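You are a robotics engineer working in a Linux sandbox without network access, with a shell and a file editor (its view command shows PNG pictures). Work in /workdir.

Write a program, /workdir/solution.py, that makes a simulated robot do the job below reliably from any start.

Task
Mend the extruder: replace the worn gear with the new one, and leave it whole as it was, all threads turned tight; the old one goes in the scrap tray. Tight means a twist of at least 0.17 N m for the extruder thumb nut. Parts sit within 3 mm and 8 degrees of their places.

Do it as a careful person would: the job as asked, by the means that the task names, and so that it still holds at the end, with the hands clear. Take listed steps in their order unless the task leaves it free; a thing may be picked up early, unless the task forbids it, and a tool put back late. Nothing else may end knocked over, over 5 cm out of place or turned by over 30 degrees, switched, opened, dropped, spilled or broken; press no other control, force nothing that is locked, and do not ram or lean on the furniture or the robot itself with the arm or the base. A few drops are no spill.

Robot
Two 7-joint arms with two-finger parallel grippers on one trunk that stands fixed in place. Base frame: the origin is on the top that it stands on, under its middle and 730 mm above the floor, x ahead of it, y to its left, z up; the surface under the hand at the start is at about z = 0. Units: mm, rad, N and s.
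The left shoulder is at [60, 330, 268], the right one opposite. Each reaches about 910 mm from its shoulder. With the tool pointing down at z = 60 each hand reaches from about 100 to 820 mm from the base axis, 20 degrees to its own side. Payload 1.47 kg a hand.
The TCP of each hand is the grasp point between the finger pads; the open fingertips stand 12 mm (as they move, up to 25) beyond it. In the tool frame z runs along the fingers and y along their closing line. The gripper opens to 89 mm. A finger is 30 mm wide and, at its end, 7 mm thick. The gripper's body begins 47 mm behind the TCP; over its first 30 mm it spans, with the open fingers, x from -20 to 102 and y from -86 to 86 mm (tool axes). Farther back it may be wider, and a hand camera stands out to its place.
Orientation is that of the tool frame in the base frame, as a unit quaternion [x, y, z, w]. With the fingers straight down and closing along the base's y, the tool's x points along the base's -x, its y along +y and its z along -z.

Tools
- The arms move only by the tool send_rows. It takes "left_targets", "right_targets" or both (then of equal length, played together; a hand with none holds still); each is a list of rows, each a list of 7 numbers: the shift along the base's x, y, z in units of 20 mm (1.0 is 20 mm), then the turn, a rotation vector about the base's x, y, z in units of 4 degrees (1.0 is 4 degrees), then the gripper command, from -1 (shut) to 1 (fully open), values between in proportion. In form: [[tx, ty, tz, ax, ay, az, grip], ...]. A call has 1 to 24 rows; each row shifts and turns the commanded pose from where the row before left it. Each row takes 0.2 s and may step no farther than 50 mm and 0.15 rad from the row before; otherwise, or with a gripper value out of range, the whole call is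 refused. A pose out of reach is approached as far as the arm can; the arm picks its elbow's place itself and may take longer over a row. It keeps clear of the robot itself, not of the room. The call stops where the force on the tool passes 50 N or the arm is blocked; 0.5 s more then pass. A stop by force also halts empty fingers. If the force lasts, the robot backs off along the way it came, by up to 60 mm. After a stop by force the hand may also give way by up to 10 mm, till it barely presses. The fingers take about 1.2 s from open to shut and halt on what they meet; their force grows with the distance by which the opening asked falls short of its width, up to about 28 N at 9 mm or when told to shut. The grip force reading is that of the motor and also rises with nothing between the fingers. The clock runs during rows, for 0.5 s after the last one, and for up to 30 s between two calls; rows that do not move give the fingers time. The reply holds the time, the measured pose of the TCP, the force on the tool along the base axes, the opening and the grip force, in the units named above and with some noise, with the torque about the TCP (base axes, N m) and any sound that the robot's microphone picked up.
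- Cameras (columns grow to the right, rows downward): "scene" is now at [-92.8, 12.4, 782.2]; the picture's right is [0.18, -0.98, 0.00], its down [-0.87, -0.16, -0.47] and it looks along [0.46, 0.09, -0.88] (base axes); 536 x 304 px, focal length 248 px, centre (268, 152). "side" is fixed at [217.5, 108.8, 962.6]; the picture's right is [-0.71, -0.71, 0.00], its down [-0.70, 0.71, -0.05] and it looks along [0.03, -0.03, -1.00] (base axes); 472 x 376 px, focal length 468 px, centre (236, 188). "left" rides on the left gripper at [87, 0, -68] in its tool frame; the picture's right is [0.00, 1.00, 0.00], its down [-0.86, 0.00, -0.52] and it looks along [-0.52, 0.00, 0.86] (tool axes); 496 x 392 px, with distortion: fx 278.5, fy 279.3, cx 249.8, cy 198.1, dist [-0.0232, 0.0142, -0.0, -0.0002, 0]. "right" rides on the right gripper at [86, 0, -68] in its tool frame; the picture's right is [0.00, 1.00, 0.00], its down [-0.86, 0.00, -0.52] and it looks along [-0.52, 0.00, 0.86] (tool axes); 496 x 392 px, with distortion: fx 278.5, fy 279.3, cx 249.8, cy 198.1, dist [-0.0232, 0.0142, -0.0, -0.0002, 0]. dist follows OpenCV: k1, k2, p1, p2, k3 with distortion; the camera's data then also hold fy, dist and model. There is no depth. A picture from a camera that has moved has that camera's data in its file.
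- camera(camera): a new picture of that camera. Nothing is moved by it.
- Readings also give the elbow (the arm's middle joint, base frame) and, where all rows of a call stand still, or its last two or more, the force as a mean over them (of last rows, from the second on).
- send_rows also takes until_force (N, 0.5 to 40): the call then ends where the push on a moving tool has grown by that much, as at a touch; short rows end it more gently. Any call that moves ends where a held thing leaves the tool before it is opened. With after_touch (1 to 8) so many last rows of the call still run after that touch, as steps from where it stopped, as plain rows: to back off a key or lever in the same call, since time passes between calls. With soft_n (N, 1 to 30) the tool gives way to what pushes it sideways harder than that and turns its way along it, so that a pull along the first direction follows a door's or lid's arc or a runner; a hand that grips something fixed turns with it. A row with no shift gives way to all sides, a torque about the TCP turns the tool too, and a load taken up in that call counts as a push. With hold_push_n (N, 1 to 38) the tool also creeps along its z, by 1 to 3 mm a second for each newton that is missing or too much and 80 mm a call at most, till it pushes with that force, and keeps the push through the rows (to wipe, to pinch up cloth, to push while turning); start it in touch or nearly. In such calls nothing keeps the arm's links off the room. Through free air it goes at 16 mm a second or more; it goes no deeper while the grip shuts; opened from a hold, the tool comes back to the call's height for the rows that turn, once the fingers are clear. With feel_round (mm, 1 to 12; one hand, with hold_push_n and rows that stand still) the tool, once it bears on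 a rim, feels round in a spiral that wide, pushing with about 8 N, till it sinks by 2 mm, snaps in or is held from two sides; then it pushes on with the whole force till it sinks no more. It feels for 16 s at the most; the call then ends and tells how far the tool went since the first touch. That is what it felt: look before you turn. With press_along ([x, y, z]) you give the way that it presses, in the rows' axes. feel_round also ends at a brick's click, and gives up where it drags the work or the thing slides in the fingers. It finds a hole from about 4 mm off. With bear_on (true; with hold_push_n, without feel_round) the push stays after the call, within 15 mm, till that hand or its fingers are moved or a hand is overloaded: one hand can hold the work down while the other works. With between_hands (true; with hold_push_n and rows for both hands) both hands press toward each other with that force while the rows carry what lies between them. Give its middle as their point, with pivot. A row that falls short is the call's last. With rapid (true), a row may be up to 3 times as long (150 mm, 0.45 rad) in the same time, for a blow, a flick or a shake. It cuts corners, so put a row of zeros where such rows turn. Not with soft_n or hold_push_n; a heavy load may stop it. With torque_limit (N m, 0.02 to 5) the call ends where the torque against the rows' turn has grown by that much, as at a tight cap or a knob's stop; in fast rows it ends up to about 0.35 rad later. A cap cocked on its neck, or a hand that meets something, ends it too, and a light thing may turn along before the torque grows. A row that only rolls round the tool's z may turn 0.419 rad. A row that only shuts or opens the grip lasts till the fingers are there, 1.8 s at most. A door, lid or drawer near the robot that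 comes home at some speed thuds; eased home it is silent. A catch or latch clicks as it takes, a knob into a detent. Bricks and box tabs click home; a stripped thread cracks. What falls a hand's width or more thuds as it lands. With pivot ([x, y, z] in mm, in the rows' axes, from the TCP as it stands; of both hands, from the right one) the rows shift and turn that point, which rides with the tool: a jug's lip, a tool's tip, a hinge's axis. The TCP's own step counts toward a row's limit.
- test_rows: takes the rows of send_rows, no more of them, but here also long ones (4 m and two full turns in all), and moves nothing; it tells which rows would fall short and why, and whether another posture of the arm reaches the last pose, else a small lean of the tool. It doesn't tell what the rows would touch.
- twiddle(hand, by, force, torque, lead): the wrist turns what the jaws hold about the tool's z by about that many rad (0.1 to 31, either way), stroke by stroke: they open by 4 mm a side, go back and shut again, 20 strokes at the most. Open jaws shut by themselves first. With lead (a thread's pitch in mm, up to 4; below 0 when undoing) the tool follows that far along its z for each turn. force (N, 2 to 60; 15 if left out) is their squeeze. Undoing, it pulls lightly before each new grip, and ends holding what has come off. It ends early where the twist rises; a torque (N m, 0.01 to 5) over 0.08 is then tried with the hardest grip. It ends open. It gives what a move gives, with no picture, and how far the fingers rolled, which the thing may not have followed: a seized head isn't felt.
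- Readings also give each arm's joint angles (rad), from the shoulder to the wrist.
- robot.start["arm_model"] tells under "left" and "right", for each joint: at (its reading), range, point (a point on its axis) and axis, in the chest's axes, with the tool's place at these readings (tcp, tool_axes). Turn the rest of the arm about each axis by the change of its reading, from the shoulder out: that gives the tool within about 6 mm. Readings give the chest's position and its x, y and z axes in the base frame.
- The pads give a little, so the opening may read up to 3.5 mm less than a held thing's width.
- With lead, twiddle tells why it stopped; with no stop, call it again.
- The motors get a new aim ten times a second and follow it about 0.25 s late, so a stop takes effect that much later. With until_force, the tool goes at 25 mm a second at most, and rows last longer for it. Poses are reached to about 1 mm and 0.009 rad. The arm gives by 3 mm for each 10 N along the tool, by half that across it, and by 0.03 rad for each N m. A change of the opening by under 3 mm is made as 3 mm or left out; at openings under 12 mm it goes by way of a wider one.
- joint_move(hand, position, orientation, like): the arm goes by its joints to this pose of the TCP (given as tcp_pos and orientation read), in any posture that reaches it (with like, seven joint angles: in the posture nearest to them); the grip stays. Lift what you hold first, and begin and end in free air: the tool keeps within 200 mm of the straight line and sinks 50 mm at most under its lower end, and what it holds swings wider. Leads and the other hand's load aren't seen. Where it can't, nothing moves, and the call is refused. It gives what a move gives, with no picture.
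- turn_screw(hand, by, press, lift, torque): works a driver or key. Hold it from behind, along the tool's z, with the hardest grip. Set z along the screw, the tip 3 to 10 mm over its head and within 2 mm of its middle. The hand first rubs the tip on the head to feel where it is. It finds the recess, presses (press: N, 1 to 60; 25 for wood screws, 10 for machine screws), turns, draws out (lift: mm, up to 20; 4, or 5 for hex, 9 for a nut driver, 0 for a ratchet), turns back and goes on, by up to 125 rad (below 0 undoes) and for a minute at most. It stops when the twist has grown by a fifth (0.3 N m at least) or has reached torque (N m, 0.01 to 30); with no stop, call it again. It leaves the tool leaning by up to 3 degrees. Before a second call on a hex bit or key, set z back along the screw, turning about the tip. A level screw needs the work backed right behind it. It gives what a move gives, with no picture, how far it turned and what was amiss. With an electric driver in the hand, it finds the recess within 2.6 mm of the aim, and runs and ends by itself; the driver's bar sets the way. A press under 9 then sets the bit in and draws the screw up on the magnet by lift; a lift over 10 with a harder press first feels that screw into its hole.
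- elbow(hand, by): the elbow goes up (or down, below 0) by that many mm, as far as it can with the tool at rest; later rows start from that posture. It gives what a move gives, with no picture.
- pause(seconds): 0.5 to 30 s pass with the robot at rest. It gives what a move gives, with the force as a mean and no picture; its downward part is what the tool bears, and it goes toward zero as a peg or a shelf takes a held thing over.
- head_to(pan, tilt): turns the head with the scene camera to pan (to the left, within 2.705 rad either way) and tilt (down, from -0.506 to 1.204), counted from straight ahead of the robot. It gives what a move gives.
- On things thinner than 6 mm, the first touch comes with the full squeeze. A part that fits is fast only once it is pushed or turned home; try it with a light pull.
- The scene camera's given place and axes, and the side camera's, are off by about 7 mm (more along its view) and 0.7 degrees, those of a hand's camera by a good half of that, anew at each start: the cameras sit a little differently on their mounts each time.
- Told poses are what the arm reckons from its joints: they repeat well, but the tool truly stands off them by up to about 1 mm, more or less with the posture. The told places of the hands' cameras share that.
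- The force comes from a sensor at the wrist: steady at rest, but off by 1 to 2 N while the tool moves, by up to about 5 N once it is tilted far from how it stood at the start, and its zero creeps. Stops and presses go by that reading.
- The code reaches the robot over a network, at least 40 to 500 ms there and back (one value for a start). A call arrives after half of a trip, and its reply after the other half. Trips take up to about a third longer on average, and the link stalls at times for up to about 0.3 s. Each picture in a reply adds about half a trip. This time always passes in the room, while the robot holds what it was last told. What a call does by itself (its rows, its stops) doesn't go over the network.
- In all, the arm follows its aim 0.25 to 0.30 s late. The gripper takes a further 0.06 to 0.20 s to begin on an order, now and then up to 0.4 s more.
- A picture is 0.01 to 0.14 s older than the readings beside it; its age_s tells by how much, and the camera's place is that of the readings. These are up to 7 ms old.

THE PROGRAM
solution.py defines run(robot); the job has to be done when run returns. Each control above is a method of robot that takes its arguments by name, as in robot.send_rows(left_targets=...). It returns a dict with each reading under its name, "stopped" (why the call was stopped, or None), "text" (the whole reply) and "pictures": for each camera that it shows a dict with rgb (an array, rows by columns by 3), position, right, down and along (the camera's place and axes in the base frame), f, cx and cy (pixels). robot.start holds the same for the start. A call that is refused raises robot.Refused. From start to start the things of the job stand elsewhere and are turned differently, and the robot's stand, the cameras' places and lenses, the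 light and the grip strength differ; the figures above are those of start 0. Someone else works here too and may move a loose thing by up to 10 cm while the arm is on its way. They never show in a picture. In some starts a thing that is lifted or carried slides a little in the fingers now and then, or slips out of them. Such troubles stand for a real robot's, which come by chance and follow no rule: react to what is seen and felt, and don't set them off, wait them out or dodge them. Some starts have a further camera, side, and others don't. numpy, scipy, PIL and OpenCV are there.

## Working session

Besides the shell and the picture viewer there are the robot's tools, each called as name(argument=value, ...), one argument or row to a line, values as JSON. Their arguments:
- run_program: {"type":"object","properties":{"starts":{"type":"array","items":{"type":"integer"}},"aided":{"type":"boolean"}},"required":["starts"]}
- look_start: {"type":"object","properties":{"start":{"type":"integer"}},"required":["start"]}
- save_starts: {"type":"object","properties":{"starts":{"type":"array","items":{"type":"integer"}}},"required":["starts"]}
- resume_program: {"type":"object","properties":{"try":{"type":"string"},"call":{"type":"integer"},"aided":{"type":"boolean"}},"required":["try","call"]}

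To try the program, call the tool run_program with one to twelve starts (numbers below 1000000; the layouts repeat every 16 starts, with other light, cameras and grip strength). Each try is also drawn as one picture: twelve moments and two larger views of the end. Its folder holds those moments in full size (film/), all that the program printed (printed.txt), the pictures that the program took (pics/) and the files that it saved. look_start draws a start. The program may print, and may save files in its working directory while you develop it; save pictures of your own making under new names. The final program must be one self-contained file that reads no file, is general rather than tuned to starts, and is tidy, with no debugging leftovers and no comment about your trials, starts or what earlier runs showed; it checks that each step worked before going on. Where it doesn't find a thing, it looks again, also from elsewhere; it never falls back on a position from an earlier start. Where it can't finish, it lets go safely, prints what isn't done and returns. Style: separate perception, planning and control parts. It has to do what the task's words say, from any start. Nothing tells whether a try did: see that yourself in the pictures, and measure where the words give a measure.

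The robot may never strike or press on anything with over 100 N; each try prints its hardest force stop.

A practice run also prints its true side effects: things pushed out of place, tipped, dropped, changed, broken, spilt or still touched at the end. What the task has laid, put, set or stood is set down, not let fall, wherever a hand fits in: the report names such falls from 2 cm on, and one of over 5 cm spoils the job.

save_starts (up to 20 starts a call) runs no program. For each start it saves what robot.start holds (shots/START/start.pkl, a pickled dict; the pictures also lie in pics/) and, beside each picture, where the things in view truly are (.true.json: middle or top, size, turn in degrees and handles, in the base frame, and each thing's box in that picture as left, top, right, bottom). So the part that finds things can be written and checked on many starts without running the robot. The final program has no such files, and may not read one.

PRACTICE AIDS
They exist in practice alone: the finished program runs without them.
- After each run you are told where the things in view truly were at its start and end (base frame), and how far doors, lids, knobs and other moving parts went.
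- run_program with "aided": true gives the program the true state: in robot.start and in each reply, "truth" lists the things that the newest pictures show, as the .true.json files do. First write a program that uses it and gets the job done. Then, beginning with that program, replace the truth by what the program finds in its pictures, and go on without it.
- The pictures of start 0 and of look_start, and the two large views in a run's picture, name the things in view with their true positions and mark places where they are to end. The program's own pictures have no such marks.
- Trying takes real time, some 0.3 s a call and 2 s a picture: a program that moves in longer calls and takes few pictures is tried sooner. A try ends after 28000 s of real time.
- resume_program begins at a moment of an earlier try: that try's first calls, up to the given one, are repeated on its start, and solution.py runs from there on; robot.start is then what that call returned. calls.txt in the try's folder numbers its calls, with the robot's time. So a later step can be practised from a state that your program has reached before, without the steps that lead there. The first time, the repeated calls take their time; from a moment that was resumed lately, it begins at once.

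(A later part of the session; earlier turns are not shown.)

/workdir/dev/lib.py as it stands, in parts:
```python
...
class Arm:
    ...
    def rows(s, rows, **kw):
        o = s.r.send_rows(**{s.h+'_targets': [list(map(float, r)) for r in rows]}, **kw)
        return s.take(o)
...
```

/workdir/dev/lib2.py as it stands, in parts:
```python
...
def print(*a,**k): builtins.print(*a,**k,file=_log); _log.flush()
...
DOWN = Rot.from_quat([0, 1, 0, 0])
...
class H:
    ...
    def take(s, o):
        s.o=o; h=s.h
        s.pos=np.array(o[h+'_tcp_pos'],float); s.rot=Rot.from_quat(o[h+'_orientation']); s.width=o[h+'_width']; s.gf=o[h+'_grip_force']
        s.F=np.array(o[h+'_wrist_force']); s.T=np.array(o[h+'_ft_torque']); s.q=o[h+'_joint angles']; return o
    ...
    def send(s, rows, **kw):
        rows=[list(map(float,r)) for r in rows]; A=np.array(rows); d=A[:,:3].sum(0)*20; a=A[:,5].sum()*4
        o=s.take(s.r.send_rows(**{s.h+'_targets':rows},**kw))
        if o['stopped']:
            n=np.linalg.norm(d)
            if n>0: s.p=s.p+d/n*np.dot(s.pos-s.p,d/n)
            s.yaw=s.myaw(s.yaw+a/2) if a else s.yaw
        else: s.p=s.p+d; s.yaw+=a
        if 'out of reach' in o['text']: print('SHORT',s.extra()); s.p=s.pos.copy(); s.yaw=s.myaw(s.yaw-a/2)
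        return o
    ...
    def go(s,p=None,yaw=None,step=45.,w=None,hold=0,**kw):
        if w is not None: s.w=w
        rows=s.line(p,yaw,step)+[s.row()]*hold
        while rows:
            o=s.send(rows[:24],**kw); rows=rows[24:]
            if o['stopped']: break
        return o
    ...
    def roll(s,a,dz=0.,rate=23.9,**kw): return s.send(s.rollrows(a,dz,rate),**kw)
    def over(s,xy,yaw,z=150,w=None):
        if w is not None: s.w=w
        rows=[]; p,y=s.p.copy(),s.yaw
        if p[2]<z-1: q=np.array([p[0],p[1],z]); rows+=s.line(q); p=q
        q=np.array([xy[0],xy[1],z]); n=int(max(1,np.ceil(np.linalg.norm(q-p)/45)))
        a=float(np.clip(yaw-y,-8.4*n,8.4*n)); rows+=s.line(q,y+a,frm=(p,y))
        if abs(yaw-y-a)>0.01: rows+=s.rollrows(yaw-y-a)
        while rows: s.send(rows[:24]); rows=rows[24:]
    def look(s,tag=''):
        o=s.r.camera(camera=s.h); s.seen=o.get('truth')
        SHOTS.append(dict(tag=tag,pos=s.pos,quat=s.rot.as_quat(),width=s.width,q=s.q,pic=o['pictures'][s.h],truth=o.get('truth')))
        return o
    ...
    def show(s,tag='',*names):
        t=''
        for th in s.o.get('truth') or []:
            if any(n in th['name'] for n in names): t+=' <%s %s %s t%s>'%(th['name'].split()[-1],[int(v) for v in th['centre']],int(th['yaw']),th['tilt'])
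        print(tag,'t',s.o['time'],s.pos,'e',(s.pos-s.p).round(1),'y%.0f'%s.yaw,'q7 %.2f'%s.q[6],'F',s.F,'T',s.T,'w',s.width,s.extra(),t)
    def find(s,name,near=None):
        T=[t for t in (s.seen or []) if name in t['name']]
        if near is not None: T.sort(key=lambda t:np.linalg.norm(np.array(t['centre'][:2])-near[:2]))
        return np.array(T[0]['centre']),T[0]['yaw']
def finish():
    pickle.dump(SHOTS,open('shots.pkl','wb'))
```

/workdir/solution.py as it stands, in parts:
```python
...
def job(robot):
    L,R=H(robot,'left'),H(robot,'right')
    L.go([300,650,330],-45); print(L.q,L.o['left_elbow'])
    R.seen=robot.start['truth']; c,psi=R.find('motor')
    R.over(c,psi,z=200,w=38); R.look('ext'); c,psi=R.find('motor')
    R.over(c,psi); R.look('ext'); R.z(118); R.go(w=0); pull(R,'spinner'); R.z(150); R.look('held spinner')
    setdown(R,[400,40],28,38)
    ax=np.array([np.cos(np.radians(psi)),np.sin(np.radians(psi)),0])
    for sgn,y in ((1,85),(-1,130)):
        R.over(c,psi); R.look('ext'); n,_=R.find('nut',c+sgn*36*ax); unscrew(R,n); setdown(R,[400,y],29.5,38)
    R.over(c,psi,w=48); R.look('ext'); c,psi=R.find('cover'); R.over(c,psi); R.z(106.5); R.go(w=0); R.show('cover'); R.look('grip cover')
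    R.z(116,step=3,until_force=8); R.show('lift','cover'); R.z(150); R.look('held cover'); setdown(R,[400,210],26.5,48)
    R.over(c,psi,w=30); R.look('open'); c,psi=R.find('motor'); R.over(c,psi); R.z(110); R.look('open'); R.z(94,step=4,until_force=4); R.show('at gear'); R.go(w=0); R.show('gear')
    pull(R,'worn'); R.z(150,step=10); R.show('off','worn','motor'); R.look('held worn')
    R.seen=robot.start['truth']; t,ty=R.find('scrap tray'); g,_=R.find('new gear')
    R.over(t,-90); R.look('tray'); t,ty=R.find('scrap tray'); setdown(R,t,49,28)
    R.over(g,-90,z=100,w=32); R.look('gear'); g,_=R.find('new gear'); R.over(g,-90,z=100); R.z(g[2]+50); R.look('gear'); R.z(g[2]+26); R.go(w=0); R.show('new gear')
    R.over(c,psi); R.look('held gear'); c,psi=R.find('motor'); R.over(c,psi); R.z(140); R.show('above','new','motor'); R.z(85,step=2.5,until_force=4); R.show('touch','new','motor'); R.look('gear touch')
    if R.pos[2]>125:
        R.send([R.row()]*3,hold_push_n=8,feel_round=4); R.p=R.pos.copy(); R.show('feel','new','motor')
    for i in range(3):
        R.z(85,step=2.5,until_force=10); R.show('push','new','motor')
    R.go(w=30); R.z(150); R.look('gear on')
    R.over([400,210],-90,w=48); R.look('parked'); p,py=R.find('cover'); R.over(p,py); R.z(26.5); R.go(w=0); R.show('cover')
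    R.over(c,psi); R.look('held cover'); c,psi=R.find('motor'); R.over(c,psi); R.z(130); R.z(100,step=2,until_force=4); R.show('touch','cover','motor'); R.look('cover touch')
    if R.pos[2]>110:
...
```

View /workdir/m.png

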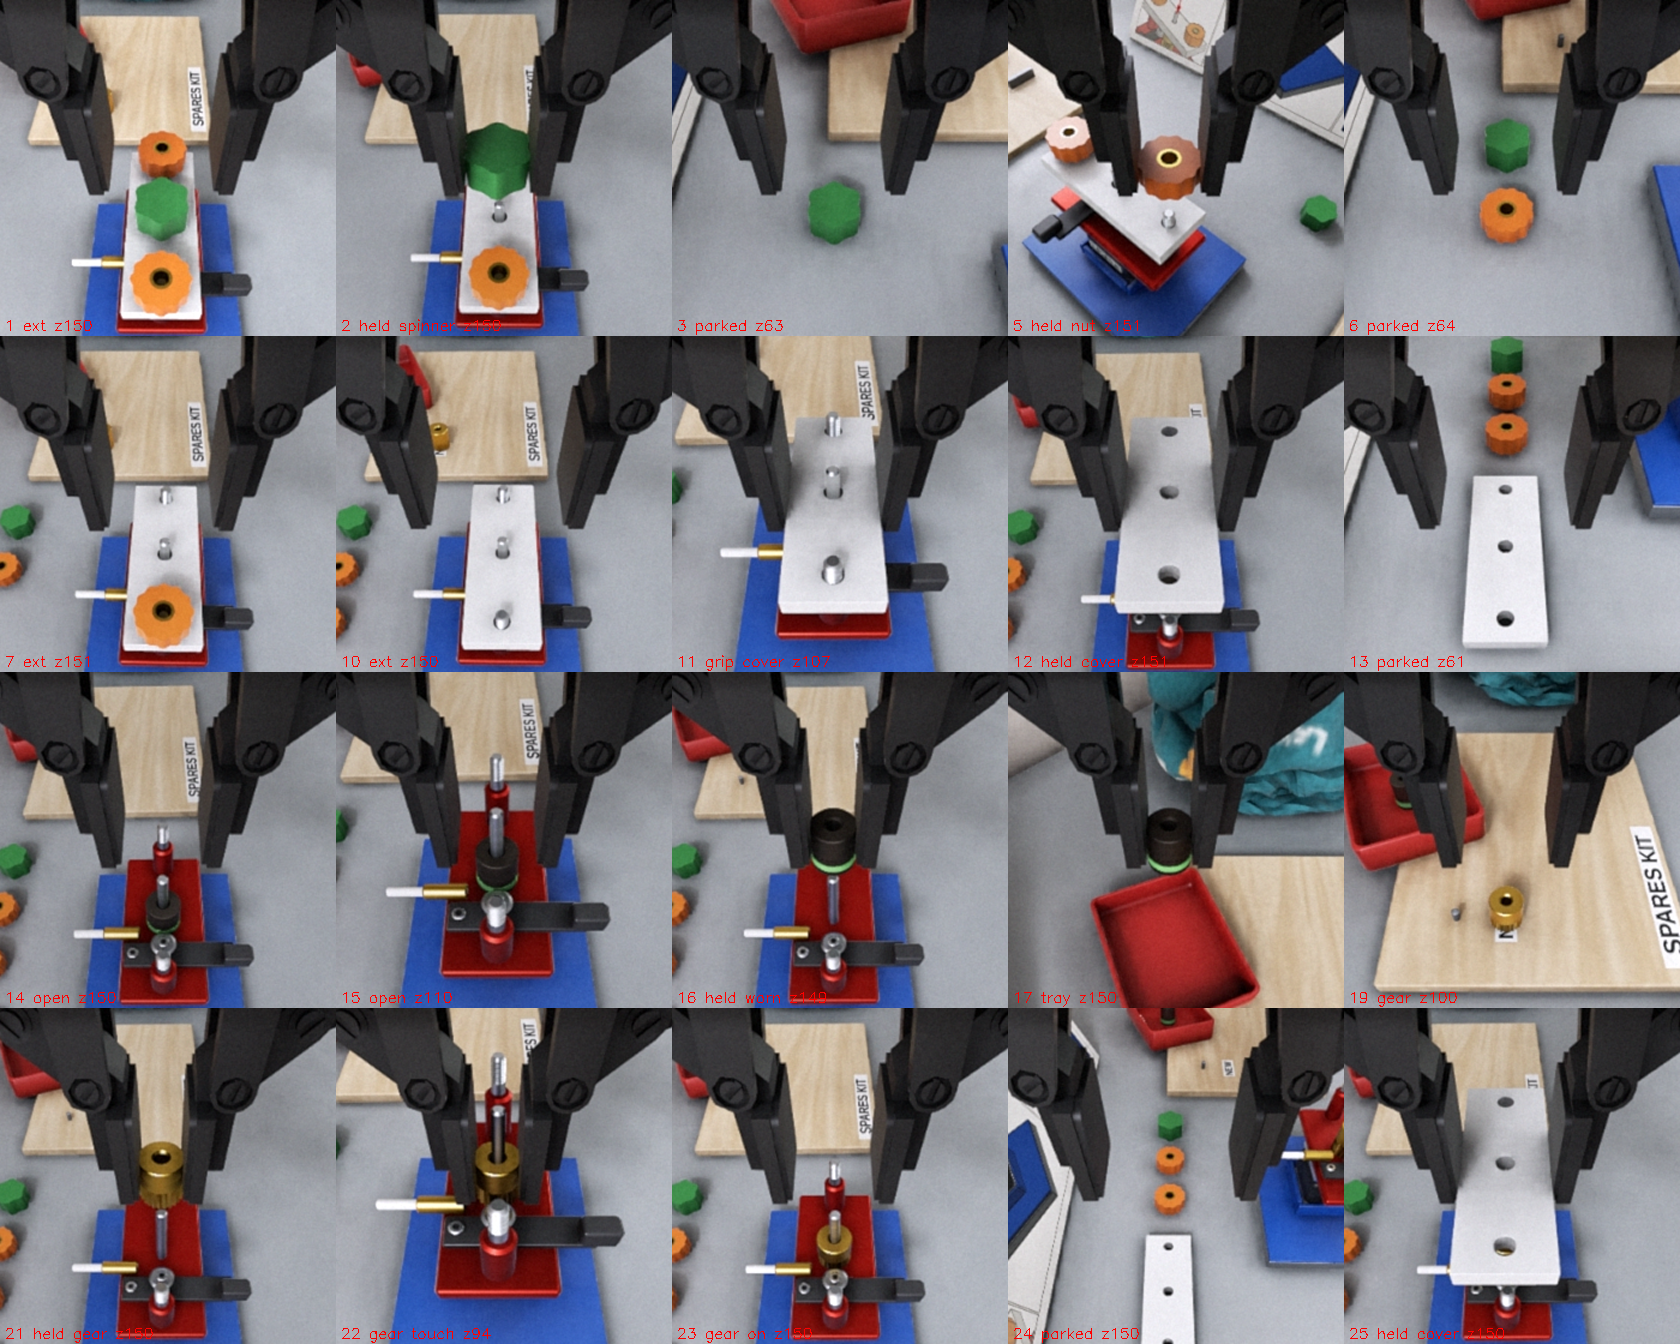

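```bash
cd /workdir; python3 - <<'EOF'
import pickle
for r in ('runs/008_start0','runs/008_start12'):
  S=pickle.load(open(r+'/shots.pkl','rb'))
  print([(i,t['centre'],t['yaw']) for i,s in enumerate(S) for t in s['truth'] if 'spinner' in t['name'] and i in (3,6,34,35,36)])
  print([(i,s['pos'].round().tolist(),t['centre']) for i,s in enumerate(S) for t in s['truth'] if 'new gear' in t['name'] and i in (18,19,20,21)])
EOF
cat > dev/e3.py <<'EOF'
import re
def tool(yaw,az=0,t=0):
    a=np.radians(az); return Rot.from_rotvec(np.radians(t)*np.array([-np.sin(a),np.cos(a),0]))*Rot.from_euler('z',yaw,degrees=True)*DOWN
def test(robot,A,way):
    p,r=A.pos,A.rot; rows=[]
    for q,s in way:
        rows.append([float(v) for v in list((np.array(q)-p)/20)+list(np.degrees((s*r.inv()).as_rotvec())/4)+[-1 if A.h=='left' else -0.15]]); p,r=np.array(q),s
    o=robot.test_rows(**{A.h+'_targets':rows}); return o['text'].replace('\n',' | ')[:230]
def run(robot):
    try: job(robot)
    finally: finish()
def job(robot):
    L,R=H(robot,'left'),H(robot,'right')
    R.seen=robot.start['truth']; c,psi=R.find('motor'); g,_=R.find('new gear')
    near=c[0]<200
    R.over([330,60],-90,z=200,w=38)
    for p,yaw in (([470,400,330],-90),([300,650,330],-90),([20,730,330],-45)) if near else (([20,730,330],-45),):
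        L.go(p,yaw); print('left',L.q,L.o['left_elbow'])
        if near:
            R.take(L.o)
            for z in (125,160,200):
                print(z,test(robot,R,[([300,60,z],tool(-54)),([145,208,z],tool(-54))]))
    R.over(c,psi,z=170); R.look('ext'); c,psi=R.find('motor'); R.over(c,psi); R.look('ext'); R.z(118)
    u=np.array([np.cos(np.radians(psi)),np.sin(np.radians(psi)),0]); v=np.array([-u[1],u[0],0])
    for k in (0,1):
        if k:
            R.z(150); a=-180 if R.q[6]<-0.2 else 180; R.roll(a); R.look('ext'); R.z(118); print('turned',R.q)
        L.take(R.o)
        for dl,t,ro,(a,b) in ((0,15,0,(-56,0)),(0,28,0,(-56,0)),(-45,28,0,(-54,38)),(0,50,90,(-55,0)),(0,50,-90,(-55,0)),(-45,50,90,(-52,36)),(-45,50,-90,(-52,36)),(-90,50,90,(-40,40))):
            az=psi+180+dl; r=tool(az-180+ro,az,t); tip=np.array([c[0],c[1],12])+a*u+b*v; zt=r.apply([0,0,1]); tcp=tip-25*zt
            out=np.array([np.cos(np.radians(az)),np.sin(np.radians(az)),0])
            print('hold',k,dl,t,ro,test(robot,L,[([330,480,250],tool(-90)),(tcp+60*out+[0,0,80],r),(tcp+[0,0,15],r),(tcp,r)]))
    R.z(150)
    for k in range(4):
        R.over(g,-90,z=150,w=34); R.look('gear'); g,_=R.find('new gear'); R.go([g[0],g[1],g[2]+60]); R.look('gear'); R.z(g[2]+26,until_force=5); R.look('gear'); R.go(w=0); R.show('grip','new'); R.look('held gear')
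        if R.width<10: R.go(w=34); continue
        R.z(150); R.show('up','new'); R.over([380,120],-90); R.show('far','new'); R.look('held gear'); R.over([380,40+30*k],-90); R.z(45); R.show('low','new')
        R.z(30,step=3,until_force=2); R.go(w=34); R.z(70); R.look('gear'); R.show('end','new'); g,_=R.find('new gear')
EOF
cat dev/lib2.py dev/e3.py > solution.py
```

```text
[(3, [399.0, 40.0, 8.0], -90.0), (6, [399.0, 40.0, 8.0], -90.0), (34, [399.0, 40.0, 8.0], -90.0), (35, [276.0, 125.0, 130.0], -101.0), (36, [277.0, 125.0, 98.0], -104.0)]
[(18, [402.0, -144.0, 85.0], [335.0, -52.0, 19.0]), (19, [336.0, -52.0, 100.0], [335.0, -52.0, 19.0]), (20, [336.0, -51.0, 69.0], [335.0, -52.0, 19.0]), (21, [277.0, 126.0, 150.0], [277.0, 125.0, 124.0])]
[(3, [399.0, 40.0, 8.0], -90.0), (6, [399.0, 40.0, 8.0], -90.0), (34, [399.0, 40.0, 8.0], -90.0), (35, [276.0, 124.0, 130.0], -92.0), (36, [277.0, 125.0, 98.0], -92.0)]
[(18, [422.0, -126.0, 84.0], [203.0, 1.0, 10.0]), (19, [203.0, -0.0, 99.0], [203.0, 1.0, 10.0]), (20, [203.0, 1.0, 60.0], [150.0, 15.0, 10.0]), (21, [278.0, 126.0, 150.0], [146.0, 16.0, 10.0])]
```

run_program(
  starts=[1,2,3,4,5,6,7,8,9,11,13,14],
  aided=true,
)

```text
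start 1: the program ran to its end; ended at 108 s after 97 calls; force stops 0; side effects: none; picture: runs/009_start1/film.png
truly, at the start (base frame, mm): extruder motor middle [279.0, 127.0, 50.0], turned -90.0 degrees; new gear middle [401.0, -57.0, 19.0], turned 178.0 degrees; extruder cover middle [279.0, 127.0, 84.0], turned -90.0 degrees; extruder thumb nut middle [279.0, 163.0, 94.0], turned -90.0 degrees; extruder thumb nut middle [279.0, 91.0, 94.0], turned -90.0 degrees; shaft spinner middle [279.0, 127.0, 98.0], turned -90.0 degrees; scrap top [310.0, -119.0, 13.0], turned -26.0 degrees; scrap tray middle [310.0, -119.0, 20.0], turned -26.0 degrees; fixings kit board middle [298.0, 378.0, 10.0], turned -90.0 degrees; spares kit board middle [318.0, -123.0, 9.0], turned -90.0 degrees; extruder leaflet middle [579.0, 127.0, 133.0], turned -90.0 degrees; teal t-shirt middle [317.0, -378.0, 42.0], its own corners (two of the hem, then the upper outer ends) [[222.0, -388.0, 2.0], [338.0, -365.0, 1.0], [222.0, -452.0, 10.0], [240.0, -314.0, 3.0]], the middle of its top edge [401.0, -430.0, 10.0], 11% lying open; orange cloth middle [299.0, 609.0, 13.0], its own corners [[205.0, 715.0, 1.0], [213.0, 515.0, 1.0], [399.0, 520.0, 1.0], [372.0, 700.0, 8.0]], 40% lying open
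truly, at the end (base frame, mm): extruder motor middle [279.0, 127.0, 50.0], turned -90.0 degrees; new gear middle [380.0, 130.0, 10.0], turned 167.0 degrees; extruder cover middle [279.0, 127.0, 84.0], turned -90.0 degrees; extruder thumb nut middle [279.0, 163.0, 94.0], turned -90.0 degrees; extruder thumb nut middle [279.0, 91.0, 94.0], turned -90.0 degrees; shaft spinner middle [279.0, 127.0, 98.0], turned -90.0 degrees; worn gear middle [279.0, 127.0, 68.0], turned -90.0 degrees; scrap top [310.0, -119.0, 13.0], turned -26.0 degrees; extruder leaflet middle [579.0, 127.0, 133.0], turned -90.0 degrees; scrap tray middle [310.0, -119.0, 20.0], turned -26.0 degrees; spares kit board middle [318.0, -123.0, 9.0], turned -90.0 degrees; fixings kit board middle [298.0, 378.0, 10.0], turned -90.0 degrees; orange cloth middle [299.0, 609.0, 13.0], its own corners [[205.0, 715.0, 1.0], [213.0, 515.0, 1.0], [399.0, 520.0, 1.0], [372.0, 700.0, 8.0]], 40% lying open

start 2: the program ran to its end; ended at 70 s after 88 calls; force stops 0; side effects: none; picture: runs/009_start2/film.png
truly, at the start (base frame, mm): extruder motor middle [279.0, 127.0, 50.0], turned -90.0 degrees; new gear middle [342.0, 3.0, 8.0], turned -2.0 degrees; extruder cover middle [279.0, 127.0, 84.0], turned -90.0 degrees; extruder thumb nut middle [279.0, 163.0, 94.0], turned -90.0 degrees; extruder thumb nut middle [279.0, 91.0, 94.0], turned -90.0 degrees; shaft spinner middle [279.0, 127.0, 98.0], turned -90.0 degrees; scrap top [307.0, -117.0, 13.0], turned -165.0 degrees; scrap tray middle [307.0, -117.0, 20.0], turned -165.0 degrees; spares kit board middle [318.0, -123.0, 9.0], turned -90.0 degrees; extruder leaflet middle [579.0, 127.0, 133.0], turned -90.0 degrees; fixings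 kit board middle [298.0, 378.0, 10.0], turned -90.0 degrees; orange cloth middle [299.0, 609.0, 13.0], its own corners [[205.0, 715.0, 1.0], [213.0, 515.0, 1.0], [399.0, 520.0, 1.0], [372.0, 700.0, 8.0]], 40% lying open; red parts tray middle [827.0, 502.0, 143.0], turned -135.0 degrees; teal t-shirt middle [317.0, -378.0, 42.0], its own corners (two of the hem, then the upper outer ends) [[222.0, -388.0, 2.0], [338.0, -365.0, 1.0], [222.0, -452.0, 10.0], [240.0, -314.0, 3.0]], the middle of its top edge [401.0, -430.0, 10.0], 11% lying open; hex key middle [820.0, 622.0, 133.0], turned -135.0 degrees
truly, at the end (base frame, mm): extruder motor middle [279.0, 127.0, 50.0], turned -90.0 degrees; new gear middle [343.0, 95.0, 8.0], turned 47.0 degrees; extruder cover middle [279.0, 127.0, 84.0], turned -90.0 degrees; extruder thumb nut middle [279.0, 163.0, 94.0], turned -90.0 degrees; extruder thumb nut middle [279.0, 91.0, 94.0], turned -90.0 degrees; shaft spinner middle [279.0, 127.0, 98.0], turned -90.0 degrees; worn gear middle [279.0, 127.0, 68.0], turned -90.0 degrees; scrap top [307.0, -117.0, 13.0], turned -165.0 degrees; scrap tray middle [307.0, -117.0, 20.0], turned -165.0 degrees; spares kit board middle [318.0, -123.0, 9.0], turned -90.0 degrees; extruder leaflet middle [579.0, 127.0, 133.0], turned -90.0 degrees; fixings kit board middle [298.0, 378.0, 10.0], turned -90.0 degrees; orange cloth middle [299.0, 609.0, 13.0], its own corners [[205.0, 715.0, 1.0], [213.0, 515.0, 1.0], [399.0, 520.0, 1.0], [372.0, 700.0, 8.0]], 40% lying open

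start 3: the program ran to its end; ended at 86 s after 97 calls; force stops 0; side effects: none; picture: runs/009_start3/film.png
truly, at the start (base frame, mm): extruder motor middle [279.0, 142.0, 50.0], turned -85.0 degrees; new gear middle [393.0, -148.0, 19.0], turned -163.0 degrees; extruder cover middle [279.0, 142.0, 84.0], turned -85.0 degrees; extruder thumb nut middle [276.0, 178.0, 94.0], turned -85.0 degrees; extruder thumb nut middle [282.0, 106.0, 94.0], turned -85.0 degrees; shaft spinner middle [279.0, 142.0, 98.0], turned -85.0 degrees; scrap top [302.0, -105.0, 13.0], turned 7.0 degrees; extruder leaflet middle [578.0, 170.0, 133.0], turned -85.0 degrees; scrap tray middle [302.0, -105.0, 20.0], turned 7.0 degrees; spares kit board middle [326.0, -119.0, 9.0], turned -94.0 degrees; fixings kit board middle [300.0, 377.0, 10.0], turned -59.0 degrees; teal t-shirt middle [317.0, -378.0, 42.0], its own corners (two of the hem, then the upper outer ends) [[222.0, -388.0, 2.0], [338.0, -365.0, 1.0], [222.0, -452.0, 10.0], [240.0, -314.0, 3.0]], the middle of its top edge [401.0, -430.0, 10.0], 11% lying open
truly, at the end (base frame, mm): extruder motor middle [279.0, 142.0, 50.0], turned -85.0 degrees; new gear middle [380.0, 130.0, 10.0], turned -158.0 degrees; extruder cover middle [279.0, 142.0, 84.0], turned -85.0 degrees; extruder thumb nut middle [276.0, 178.0, 94.0], turned -85.0 degrees; extruder thumb nut middle [282.0, 106.0, 94.0], turned -85.0 degrees; shaft spinner middle [279.0, 142.0, 98.0], turned -85.0 degrees; worn gear middle [279.0, 142.0, 68.0], turned -85.0 degrees; scrap top [302.0, -105.0, 13.0], turned 7.0 degrees; extruder leaflet middle [578.0, 170.0, 133.0], turned -85.0 degrees; scrap tray middle [302.0, -105.0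, 20.0], turned 7.0 degrees; spares kit board middle [326.0, -119.0, 9.0], turned -94.0 degrees; fixings kit board middle [300.0, 377.0, 10.0], turned -59.0 degrees; orange cloth middle [299.0, 609.0, 13.0], its own corners [[205.0, 715.0, 1.0], [213.0, 515.0, 1.0], [399.0, 520.0, 1.0], [372.0, 700.0, 8.0]], 40% lying open

start 4: the program ran to its end; ended at 76 s after 96 calls; force stops 0; side effects: none; picture: runs/009_start4/film.png
truly, at the start (base frame, mm): extruder motor middle [281.0, 137.0, 50.0], turned -89.0 degrees; new gear middle [372.0, -1.0, 10.0], turned 25.0 degrees; extruder cover middle [281.0, 137.0, 84.0], turned -89.0 degrees; extruder thumb nut middle [281.0, 173.0, 94.0], turned -89.0 degrees; extruder thumb nut middle [282.0, 101.0, 94.0], turned -89.0 degrees; shaft spinner middle [281.0, 137.0, 98.0], turned -89.0 degrees; scrap top [264.0, -81.0, 13.0], turned 48.0 degrees; extruder leaflet middle [581.0, 140.0, 133.0], turned -89.0 degrees; spares kit board middle [318.0, -123.0, 9.0], turned -90.0 degrees; scrap tray middle [264.0, -81.0, 20.0], turned 48.0 degrees; fixings kit board middle [298.0, 378.0, 10.0], turned -90.0 degrees; orange cloth middle [299.0, 609.0, 13.0], its own corners [[205.0, 715.0, 1.0], [213.0, 515.0, 1.0], [399.0, 520.0, 1.0], [372.0, 700.0, 8.0]], 40% lying open; teal t-shirt middle [317.0, -378.0, 42.0], its own corners (two of the hem, then the upper outer ends) [[222.0, -388.0, 2.0], [338.0, -365.0, 1.0], [222.0, -452.0, 10.0], [240.0, -314.0, 3.0]], the middle of its top edge [401.0, -430.0, 10.0], 11% lying open
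truly, at the end (base frame, mm): extruder motor middle [281.0, 137.0, 50.0], turned -89.0 degrees; new gear middle [380.0, 130.0, 10.0], turned 23.0 degrees; extruder cover middle [281.0, 137.0, 84.0], turned -89.0 degrees; extruder thumb nut middle [281.0, 173.0, 94.0], turned -89.0 degrees; extruder thumb nut middle [282.0, 101.0, 94.0], turned -89.0 degrees; shaft spinner middle [281.0, 137.0, 98.0], turned -89.0 degrees; worn gear middle [281.0, 137.0, 68.0], turned -89.0 degrees; scrap top [264.0, -81.0, 13.0], turned 48.0 degrees; extruder leaflet middle [581.0, 140.0, 133.0], turned -89.0 degrees; scrap tray middle [264.0, -81.0, 20.0], turned 48.0 degrees; fixings kit board middle [298.0, 378.0, 10.0], turned -90.0 degrees; spares kit board middle [318.0, -123.0, 9.0], turned -90.0 degrees; orange cloth middle [299.0, 609.0, 13.0], its own corners [[205.0, 715.0, 1.0], [213.0, 515.0, 1.0], [399.0, 520.0, 1.0], [372.0, 700.0, 8.0]], 40% lying open

start 5: the program ran to its end; ended at 98 s after 96 calls; force stops 0; side effects: none; picture: runs/009_start5/film.png
truly, at the start (base frame, mm): extruder motor middle [279.0, 127.0, 50.0], turned -90.0 degrees; new gear middle [228.0, 11.0, 8.0], turned -166.0 degrees; extruder cover middle [279.0, 127.0, 84.0], turned -90.0 degrees; extruder thumb nut middle [279.0, 163.0, 94.0], turned -90.0 degrees; extruder thumb nut middle [279.0, 91.0, 94.0], turned -90.0 degrees; shaft spinner middle [279.0, 127.0, 98.0], turned -90.0 degrees; scrap top [396.0, -113.0, 13.0], turned -39.0 degrees; scrap tray middle [396.0, -113.0, 20.0], turned -39.0 degrees; spares kit board middle [318.0, -123.0, 9.0], turned -90.0 degrees; fixings kit board middle [288.0, 362.0, 10.0], turned -62.0 degrees; extruder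 leaflet middle [579.0, 127.0, 133.0], turned -90.0 degrees; orange cloth middle [299.0, 609.0, 13.0], its own corners [[205.0, 715.0, 1.0], [213.0, 515.0, 1.0], [399.0, 520.0, 1.0], [372.0, 700.0, 8.0]], 40% lying open; teal t-shirt middle [317.0, -378.0, 42.0], its own corners (two of the hem, then the upper outer ends) [[222.0, -388.0, 2.0], [338.0, -365.0, 1.0], [222.0, -452.0, 10.0], [240.0, -314.0, 3.0]], the middle of its top edge [401.0, -430.0, 10.0], 11% lying open; red parts tray middle [827.0, 502.0, 143.0], turned -135.0 degrees
truly, at the end (base frame, mm): extruder motor middle [279.0, 127.0, 50.0], turned -90.0 degrees; new gear middle [348.0, 68.0, 8.0], turned 24.0 degrees; extruder cover middle [279.0, 127.0, 84.0], turned -90.0 degrees; extruder thumb nut middle [279.0, 163.0, 94.0], turned -90.0 degrees; extruder thumb nut middle [279.0, 91.0, 94.0], turned -90.0 degrees; shaft spinner middle [279.0, 127.0, 98.0], turned -90.0 degrees; worn gear middle [279.0, 127.0, 68.0], turned -90.0 degrees; scrap top [396.0, -113.0, 13.0], turned -39.0 degrees; extruder leaflet middle [579.0, 127.0, 133.0], turned -90.0 degrees; scrap tray middle [396.0, -113.0, 20.0], turned -39.0 degrees; fixings kit board middle [288.0, 362.0, 10.0], turned -62.0 degrees; spares kit board middle [318.0, -123.0, 9.0], turned -90.0 degrees; orange cloth middle [299.0, 609.0, 13.0], its own corners [[205.0, 715.0, 1.0], [213.0, 515.0, 1.0], [399.0, 520.0, 1.0], [372.0, 700.0, 8.0]], 40% lying open

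start 6: the program ran to its end; ended at 102 s after 108 calls; force stops 0; side effects: none; picture: runs/009_start6/film.png
truly, at the start (base frame, mm): extruder motor middle [151.0, 51.0, 50.0], turned -73.0 degrees; new gear middle [244.0, -21.0, 19.0], turned 26.0 degrees; extruder cover middle [151.0, 51.0, 84.0], turned -73.0 degrees; extruder thumb nut middle [140.0, 85.0, 94.0], turned -73.0 degrees; extruder thumb nut middle [161.0, 16.0, 94.0], turned -73.0 degrees; shaft spinner middle [151.0, 51.0, 98.0], turned -73.0 degrees; scrap top [313.0, -82.0, 13.0], turned -48.0 degrees; extruder leaflet middle [607.0, 123.0, 133.0], turned -108.0 degrees; fixings kit board middle [315.0, 355.0, 10.0], turned -91.0 degrees; scrap tray middle [313.0, -82.0, 20.0], turned -48.0 degrees; spares kit board middle [318.0, -123.0, 9.0], turned -90.0 degrees; teal t-shirt middle [317.0, -378.0, 42.0], its own corners (two of the hem, then the upper outer ends) [[222.0, -388.0, 2.0], [338.0, -365.0, 1.0], [222.0, -452.0, 10.0], [240.0, -314.0, 3.0]], the middle of its top edge [401.0, -430.0, 10.0], 11% lying open
truly, at the end (base frame, mm): extruder motor middle [151.0, 51.0, 50.0], turned -73.0 degrees; new gear middle [379.0, 130.0, 10.0], turned 23.0 degrees; extruder cover middle [151.0, 51.0, 84.0], turned -73.0 degrees; extruder thumb nut middle [140.0, 85.0, 94.0], turned -73.0 degrees; extruder thumb nut middle [161.0, 16.0, 94.0], turned -73.0 degrees; shaft spinner middle [151.0, 51.0, 98.0], turned -73.0 degrees; scrap top [313.0, -82.0, 13.0], turned -48.0 degrees; extruder leaflet middle [607.0, 123.0, 133.0], turned -108.0 degrees; scrap tray middle [313.0, -82.0, 20.0], turned -48.0 degrees; fixings kit board middle [315.0, 355.0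, 10.0], turned -91.0 degrees; spares kit board middle [318.0, -123.0, 9.0], turned -90.0 degrees; orange cloth middle [299.0, 609.0, 13.0], its own corners [[205.0, 715.0, 1.0], [213.0, 515.0, 1.0], [399.0, 520.0, 1.0], [372.0, 700.0, 8.0]], 40% lying open

start 7: the program ran to its end; ended at 84 s after 97 calls; force stops 0; side effects: none; picture: runs/009_start7/film.png
truly, at the start (base frame, mm): extruder motor middle [279.0, 127.0, 50.0], turned -90.0 degrees; new gear middle [253.0, 4.0, 8.0], turned -175.0 degrees; extruder cover middle [279.0, 127.0, 84.0], turned -90.0 degrees; extruder thumb nut middle [279.0, 163.0, 94.0], turned -90.0 degrees; extruder thumb nut middle [279.0, 91.0, 94.0], turned -90.0 degrees; shaft spinner middle [279.0, 127.0, 98.0], turned -90.0 degrees; scrap top [384.0, -104.0, 13.0], turned 116.0 degrees; fixings kit board middle [298.0, 378.0, 10.0], turned -90.0 degrees; extruder leaflet middle [579.0, 127.0, 133.0], turned -90.0 degrees; scrap tray middle [384.0, -104.0, 20.0], turned 116.0 degrees; spares kit board middle [318.0, -123.0, 9.0], turned -90.0 degrees; orange cloth middle [299.0, 609.0, 13.0], its own corners [[205.0, 715.0, 1.0], [213.0, 515.0, 1.0], [399.0, 520.0, 1.0], [372.0, 700.0, 8.0]], 40% lying open; teal t-shirt middle [317.0, -378.0, 42.0], its own corners (two of the hem, then the upper outer ends) [[222.0, -388.0, 2.0], [338.0, -365.0, 1.0], [222.0, -452.0, 10.0], [240.0, -314.0, 3.0]], the middle of its top edge [401.0, -430.0, 10.0], 11% lying open
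truly, at the end (base frame, mm): extruder motor middle [279.0, 127.0, 50.0], turned -90.0 degrees; new gear middle [379.0, 130.0, 8.0], turned 56.0 degrees; extruder cover middle [279.0, 127.0, 84.0], turned -90.0 degrees; extruder thumb nut middle [279.0, 163.0, 94.0], turned -90.0 degrees; extruder thumb nut middle [279.0, 91.0, 94.0], turned -90.0 degrees; shaft spinner middle [279.0, 127.0, 98.0], turned -90.0 degrees; worn gear middle [279.0, 127.0, 68.0], turned -90.0 degrees; scrap top [384.0, -104.0, 13.0], turned 116.0 degrees; extruder leaflet middle [579.0, 127.0, 133.0], turned -90.0 degrees; scrap tray middle [384.0, -104.0, 20.0], turned 116.0 degrees; spares kit board middle [318.0, -123.0, 9.0], turned -90.0 degrees; fixings kit board middle [298.0, 378.0, 10.0], turned -90.0 degrees; orange cloth middle [299.0, 609.0, 13.0], its own corners [[205.0, 715.0, 1.0], [213.0, 515.0, 1.0], [399.0, 520.0, 1.0], [372.0, 700.0, 8.0]], 40% lying open

start 8: the program ran to its end; ended at 110 s after 97 calls; force stops 0; side effects: none; picture: runs/009_start8/film.png
truly, at the start (base frame, mm): extruder motor middle [279.0, 127.0, 50.0], turned -90.0 degrees; new gear middle [311.0, -34.0, 19.0], turned 35.0 degrees; extruder cover middle [279.0, 127.0, 84.0], turned -90.0 degrees; extruder thumb nut middle [279.0, 163.0, 94.0], turned -90.0 degrees; extruder thumb nut middle [279.0, 91.0, 94.0], turned -90.0 degrees; shaft spinner middle [279.0, 127.0, 98.0], turned -90.0 degrees; scrap top [323.0, -163.0, 13.0], turned -90.0 degrees; scrap tray middle [323.0, -163.0, 20.0], turned -90.0 degrees; spares kit board middle [318.0, -123.0, 9.0], turned -90.0 degrees; extruder leaflet middle [579.0, 127.0, 133.0], turned -90.0 degrees; fixings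 kit board middle [298.0, 378.0, 10.0], turned -90.0 degrees; teal t-shirt middle [317.0, -378.0, 42.0], its own corners (two of the hem, then the upper outer ends) [[222.0, -388.0, 2.0], [338.0, -365.0, 1.0], [222.0, -452.0, 10.0], [240.0, -314.0, 3.0]], the middle of its top edge [401.0, -430.0, 10.0], 11% lying open; red parts tray middle [827.0, 502.0, 143.0], turned -135.0 degrees; orange cloth middle [299.0, 609.0, 13.0], its own corners [[205.0, 715.0, 1.0], [213.0, 515.0, 1.0], [399.0, 520.0, 1.0], [372.0, 700.0, 8.0]], 40% lying open
truly, at the end (base frame, mm): extruder motor middle [279.0, 127.0, 50.0], turned -90.0 degrees; new gear middle [380.0, 130.0, 10.0], turned 29.0 degrees; extruder cover middle [279.0, 127.0, 84.0], turned -90.0 degrees; extruder thumb nut middle [279.0, 163.0, 94.0], turned -90.0 degrees; extruder thumb nut middle [279.0, 91.0, 94.0], turned -90.0 degrees; shaft spinner middle [279.0, 127.0, 98.0], turned -90.0 degrees; worn gear middle [279.0, 127.0, 68.0], turned -90.0 degrees; scrap top [323.0, -163.0, 13.0], turned -90.0 degrees; extruder leaflet middle [579.0, 127.0, 133.0], turned -90.0 degrees; fixings kit board middle [298.0, 378.0, 10.0], turned -90.0 degrees; spares kit board middle [318.0, -123.0, 9.0], turned -90.0 degrees; scrap tray middle [323.0, -163.0, 20.0], turned -90.0 degrees; orange cloth middle [299.0, 609.0, 13.0], its own corners [[205.0, 715.0, 1.0], [213.0, 515.0, 1.0], [399.0, 520.0, 1.0], [372.0, 700.0, 8.0]], 40% lying open

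start 9: the program ran to its end; ended at 69 s after 65 calls; force stops 0; side effects: ex scrap is still touched; picture: runs/009_start9/film.png
truly, at the start (base frame, mm): extruder motor middle [279.0, 127.0, 50.0], turned -90.0 degrees; new gear middle [311.0, -40.0, 19.0], turned -47.0 degrees; extruder cover middle [279.0, 127.0, 84.0], turned -90.0 degrees; extruder thumb nut middle [279.0, 163.0, 94.0], turned -90.0 degrees; extruder thumb nut middle [279.0, 91.0, 94.0], turned -90.0 degrees; shaft spinner middle [279.0, 127.0, 98.0], turned -90.0 degrees; scrap top [295.0, -117.0, 13.0], turned -47.0 degrees; scrap tray middle [295.0, -117.0, 20.0], turned -47.0 degrees; spares kit board middle [318.0, -123.0, 9.0], turned -90.0 degrees; extruder leaflet middle [579.0, 127.0, 133.0], turned -90.0 degrees; fixings kit board middle [298.0, 378.0, 10.0], turned -90.0 degrees; teal t-shirt middle [317.0, -378.0, 42.0], its own corners (two of the hem, then the upper outer ends) [[222.0, -388.0, 2.0], [338.0, -365.0, 1.0], [222.0, -452.0, 10.0], [240.0, -314.0, 3.0]], the middle of its top edge [401.0, -430.0, 10.0], 11% lying open
truly, at the end (base frame, mm): extruder motor middle [279.0, 127.0, 50.0], turned -90.0 degrees; new gear middle [311.0, -40.0, 19.0], turned -47.0 degrees; extruder cover middle [279.0, 127.0, 84.0], turned -90.0 degrees; extruder thumb nut middle [279.0, 163.0, 94.0], turned -90.0 degrees; extruder thumb nut middle [279.0, 91.0, 94.0], turned -90.0 degrees; shaft spinner middle [279.0, 127.0, 98.0], turned -90.0 degrees; scrap top [293.0, -117.0, 13.0], turned -46.0 degrees; scrap tray middle [293.0, -117.0, 20.0], turned -46.0 degrees; spares kit board middle [318.0, -123.0, 9.0], turned -90.0 degrees; extruder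 leaflet middle [579.0, 127.0, 133.0], turned -90.0 degrees; teal t-shirt middle [317.0, -378.0, 42.0], its own corners (two of the hem, then the upper outer ends) [[222.0, -388.0, 2.0], [338.0, -365.0, 1.0], [222.0, -452.0, 10.0], [240.0, -314.0, 3.0]], the middle of its top edge [401.0, -430.0, 10.0], 11% lying open; fixings kit board middle [298.0, 378.0, 10.0], turned -90.0 degrees; orange cloth middle [299.0, 609.0, 13.0], its own corners [[205.0, 715.0, 1.0], [213.0, 515.0, 1.0], [399.0, 520.0, 1.0], [372.0, 700.0, 8.0]], 40% lying open

start 11: the program ran to its end; ended at 139 s after 108 calls; force stops 0; side effects: none; picture: runs/009_start11/film.png
truly, at the start (base frame, mm): extruder motor middle [172.0, 90.0, 50.0], turned -38.0 degrees; new gear middle [431.0, -110.0, 10.0], turned -52.0 degrees; extruder cover middle [172.0, 90.0, 84.0], turned -38.0 degrees; extruder thumb nut middle [143.0, 112.0, 94.0], turned -38.0 degrees; extruder thumb nut middle [200.0, 68.0, 94.0], turned -38.0 degrees; shaft spinner middle [172.0, 90.0, 98.0], turned -38.0 degrees; scrap top [265.0, -74.0, 13.0], turned 159.0 degrees; extruder leaflet middle [607.0, 110.0, 133.0], turned -93.0 degrees; fixings kit board middle [312.0, 333.0, 10.0], turned -98.0 degrees; spares kit board middle [318.0, -123.0, 9.0], turned -90.0 degrees; scrap tray middle [265.0, -74.0, 20.0], turned 159.0 degrees; orange cloth middle [299.0, 609.0, 13.0], its own corners [[205.0, 715.0, 1.0], [213.0, 515.0, 1.0], [399.0, 520.0, 1.0], [372.0, 700.0, 8.0]], 40% lying open
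truly, at the end (base frame, mm): extruder motor middle [172.0, 90.0, 50.0], turned -38.0 degrees; new gear middle [380.0, 130.0, 10.0], turned -55.0 degrees; extruder cover middle [172.0, 90.0, 84.0], turned -38.0 degrees; extruder thumb nut middle [143.0, 112.0, 94.0], turned -38.0 degrees; extruder thumb nut middle [200.0, 68.0, 94.0], turned -38.0 degrees; shaft spinner middle [172.0, 90.0, 98.0], turned -38.0 degrees; scrap top [265.0, -74.0, 13.0], turned 159.0 degrees; extruder leaflet middle [607.0, 110.0, 133.0], turned -93.0 degrees; fixings kit board middle [312.0, 333.0, 10.0], turned -98.0 degrees; scrap tray middle [265.0, -74.0, 20.0], turned 159.0 degrees; spares kit board middle [318.0, -123.0, 9.0], turned -90.0 degrees; orange cloth middle [299.0, 609.0, 13.0], its own corners [[205.0, 715.0, 1.0], [213.0, 515.0, 1.0], [399.0, 520.0, 1.0], [372.0, 700.0, 8.0]], 40% lying open

start 13: the program ran to its end; ended at 99 s after 97 calls; force stops 0; side effects: none; picture: runs/009_start13/film.png
truly, at the start (base frame, mm): extruder motor middle [279.0, 127.0, 50.0], turned -90.0 degrees; new gear middle [337.0, 4.0, 10.0], turned -24.0 degrees; extruder cover middle [279.0, 127.0, 84.0], turned -90.0 degrees; extruder thumb nut middle [279.0, 163.0, 94.0], turned -90.0 degrees; extruder thumb nut middle [279.0, 91.0, 94.0], turned -90.0 degrees; shaft spinner middle [279.0, 127.0, 98.0], turned -90.0 degrees; scrap top [397.0, -146.0, 13.0], turned 101.0 degrees; extruder leaflet middle [579.0, 127.0, 133.0], turned -90.0 degrees; fixings kit board middle [298.0, 378.0, 10.0], turned -90.0 degrees; scrap tray middle [397.0, -146.0, 20.0], turned 101.0 degrees; spares kit board middle [318.0, -123.0, 9.0], turned -90.0 degrees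; orange cloth middle [299.0, 609.0, 13.0], its own corners [[205.0, 715.0, 1.0], [213.0, 515.0, 1.0], [399.0, 520.0, 1.0], [372.0, 700.0, 8.0]], 40% lying open
truly, at the end (base frame, mm): extruder motor middle [279.0, 127.0, 50.0], turned -90.0 degrees; new gear middle [380.0, 131.0, 10.0], turned -23.0 degrees; extruder cover middle [279.0, 127.0, 84.0], turned -90.0 degrees; extruder thumb nut middle [279.0, 163.0, 94.0], turned -90.0 degrees; extruder thumb nut middle [279.0, 91.0, 94.0], turned -90.0 degrees; shaft spinner middle [279.0, 127.0, 98.0], turned -90.0 degrees; worn gear middle [279.0, 127.0, 68.0], turned -90.0 degrees; scrap top [397.0, -146.0, 13.0], turned 101.0 degrees; extruder leaflet middle [579.0, 127.0, 133.0], turned -90.0 degrees; spares kit board middle [318.0, -123.0, 9.0], turned -90.0 degrees; fixings kit board middle [298.0, 378.0, 10.0], turned -90.0 degrees; scrap tray middle [397.0, -146.0, 20.0], turned 101.0 degrees; orange cloth middle [299.0, 609.0, 13.0], its own corners [[205.0, 715.0, 1.0], [213.0, 515.0, 1.0], [399.0, 520.0, 1.0], [372.0, 700.0, 8.0]], 40% lying open

start 14: the program ran to its end; ended at 130 s after 107 calls; force stops 0; side effects: none; picture: runs/009_start14/film.png
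truly, at the start (base frame, mm): extruder motor middle [188.0, 143.0, 50.0], turned -139.0 degrees; new gear middle [200.0, -38.0, 10.0], turned -44.0 degrees; extruder cover middle [188.0, 143.0, 84.0], turned -139.0 degrees; extruder thumb nut middle [215.0, 167.0, 94.0], turned -139.0 degrees; extruder thumb nut middle [161.0, 120.0, 94.0], turned -139.0 degrees; shaft spinner middle [188.0, 143.0, 98.0], turned -139.0 degrees; scrap top [342.0, -109.0, 13.0], turned 57.0 degrees; extruder leaflet middle [598.0, 145.0, 133.0], turned -74.0 degrees; scrap tray middle [342.0, -109.0, 20.0], turned 57.0 degrees; spares kit board middle [318.0, -123.0, 9.0], turned -90.0 degrees; fixings kit board middle [298.0, 378.0, 10.0], turned -90.0 degrees; orange cloth middle [299.0, 609.0, 13.0], its own corners [[205.0, 715.0, 1.0], [213.0, 515.0, 1.0], [399.0, 520.0, 1.0], [372.0, 700.0, 8.0]], 40% lying open
truly, at the end (base frame, mm): extruder motor middle [188.0, 143.0, 50.0], turned -139.0 degrees; new gear middle [380.0, 130.0, 10.0], turned -44.0 degrees; extruder cover middle [188.0, 143.0, 84.0], turned -139.0 degrees; extruder thumb nut middle [215.0, 167.0, 94.0], turned -139.0 degrees; extruder thumb nut middle [161.0, 120.0, 94.0], turned -139.0 degrees; shaft spinner middle [188.0, 143.0, 98.0], turned -139.0 degrees; scrap top [342.0, -109.0, 13.0], turned 57.0 degrees; extruder leaflet middle [598.0, 145.0, 133.0], turned -74.0 degrees; scrap tray middle [342.0, -109.0, 20.0], turned 57.0 degrees; spares kit board middle [318.0, -123.0, 9.0], turned -90.0 degrees; fixings kit board middle [298.0, 378.0, 10.0], turned -90.0 degrees; orange cloth middle [299.0, 609.0, 13.0], its own corners [[205.0, 715.0, 1.0], [213.0, 515.0, 1.0], [399.0, 520.0, 1.0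], [372.0, 700.0, 8.0]], 40% lying open
```

```bash
cd /workdir; for s in 1 2 3 4 5 6 7 8 9 11 13 14; do echo "== $s $(stat -c %y runs/009_start$s/log.txt | cut -c12-19)"; grep -E '^(grip|up|far|low|end)' runs/009_start$s/log.txt | python3 -c "
import sys,re
out=[]
for l in sys.stdin:
    m=re.match(r'(\w+) t \S+ \[([^\]]*)\].* w (\S+) (.*?)(?:<gear \[([^\]]*)\] (\S+) t(\S+)>)?\s*$',l)
    p=[float(x) for x in m[2].split()]
    if m[5]:
        g=[float(x) for x in m[5].split(',')]; d=[round(a-b) for a,b in zip(g,p)]
        if m[1] in('grip','low') or m[4].strip(): out.append('%s%s%s t%s w%.0f %s'%(m[1][0],d,m[6],m[7],float(m[3]),m[4].strip()[:70]))
    else: out.append(m[1]+' ? w'+m[3]+m[4][:50])
print(' '.join(out).replace(', ',','))"; done
```

```text
== 1 17:33:11
g[0,0,-26]178 t0 w18  l[0,0,-26]170 t0 w18  g[0,0,-26]169 t0 w18  l[0,0,-27]169 t0 w18  g[0,0,-26]169 t0 w18  l[0,1,-26]169 t0 w18  g[0,1,-26]168 t0 w18  l[0,0,-26]168 t0 w18 
== 2 17:30:08
g[0,0,-29]0 t90 w13  l[1,0,-29]0 t90 w13  g[0,0,-26]0 t90 w16  l[0,1,-26]0 t90 w16  g[1,0,-26]0 t90 w16  u[-20,26,-141]46 t90 w0 stopped in row 3: the held thing left the tool; the commanded pose is  l[-19,-3,-37]46 t90 w0  g[0,1,-57]47 t90 w0 
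== 3 17:32:27
g[1,0,-26]-163 t0 w17  l[0,0,-26]-163 t0 w17  g[0,-1,-26]-158 t0 w17  l[0,0,-26]-158 t0 w17  g[1,0,-26]-158 t0 w17  l[0,-1,-26]-158 t0 w17  g[0,-1,-26]-158 t0 w17  l[1,-2,-26]-158 t0 w17 
== 4 17:31:15
g[0,0,-26]23 t0 w17  l[0,0,-26]23 t0 w17  g[0,0,-26]23 t0 w17  l[0,0,-26]23 t0 w17  g[0,0,-26]23 t0 w17  l[0,0,-26]23 t0 w17  g[0,0,-25]23 t0 w16  l[0,0,-25]23 t0 w16 
== 5 17:32:35
g[0,0,-27]179 t90 w17  l[0,0,-26]180 t90 w17  g[0,0,-26]180 t90 w17  l[0,-1,-26]180 t90 w16  g[0,0,-26]180 t90 w16  u[11,18,-140]172 t90 w0 stopped in row 3: the held thing left the tool; the commanded pose is  l[11,-12,-37]172 t90 w0  g[0,0,-26]-180 t90 w17  u[-59,-19,-141]24 t90 w0 stopped in row 3: the held thing left the tool; the commanded pose is  l[-32,-62,-38]24 t90 w0 
== 6 17:33:02
g[-1,0,-26]23 t0 w17  l[0,0,-26]23 t0 w17  g[-1,0,-26]23 t0 w17  l[-1,0,-26]23 t0 w17  g[-1,0,-26]23 t0 w16  l[-1,0,-26]23 t0 w16  g[-1,0,-26]23 t0 w16  l[0,0,-26]23 t0 w16 
== 7 17:31:46
g[0,2,-26]-180 t90 w17  l[0,1,-26]-180 t90 w17  g[-1,1,-26]180 t90 w17  l[0,0,-25]180 t90 w17  g[0,0,-26]180 t90 w16  u[29,19,-143]54 t90 w0 stopped in row 3: the held thing left the tool; the commanded pose is  l[29,-9,-37]54 t90 w0  g[0,0,-26]56 t90 w26  l[0,0,-26]56 t90 w26 
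== 8 17:32:55
g[0,0,-26]34 t0 w18  l[-1,0,-25]34 t0 w18  g[-1,-1,-26]33 t0 w18  l[-1,-2,-27]33 t0 w18  g[-1,0,-26]32 t0 w18  l[-1,1,-26]32 t0 w18  g[-1,0,-26]30 t0 w17  l[-1,-1,-26]30 t0 w17 
== 9 17:30:53
g[0,0,-37]-47 t0 w0  g[-1,0,-37]-47 t0 w0  g[0,0,-37]-47 t0 w0  g[0,0,-36]-47 t0 w0 
== 11 17:36:01
g[0,0,-27]-52 t0 w18  l[0,0,-26]-52 t0 w18  g[0,0,-26]-53 t0 w18  l[0,1,-25]-53 t0 w18  g[0,0,-26]-54 t0 w18  l[0,0,-26]-54 t0 w18  g[0,0,-26]-54 t0 w18  l[0,0,-26]-54 t0 w18 
== 13 17:33:54
g[0,0,-26]-23 t0 w16  l[0,0,-25]-23 t0 w16  g[0,0,-26]-23 t0 w16  l[0,0,-26]-23 t0 w16  g[0,0,-26]-23 t0 w16  l[0,0,-26]-23 t0 w16  g[0,0,-26]-23 t0 w16  l[0,1,-25]-23 t0 w16 
== 14 17:35:28
g[0,0,-26]-44 t0 w18  l[0,-1,-26]-44 t0 w18  g[0,1,-26]-44 t0 w18  l[0,0,-25]-44 t0 w18  g[0,0,-26]-44 t0 w18  l[0,0,-27]-44 t0 w18  g[-1,0,-26]-44 t0 w18  l[0,0,-26]-44 t0 w18 
```

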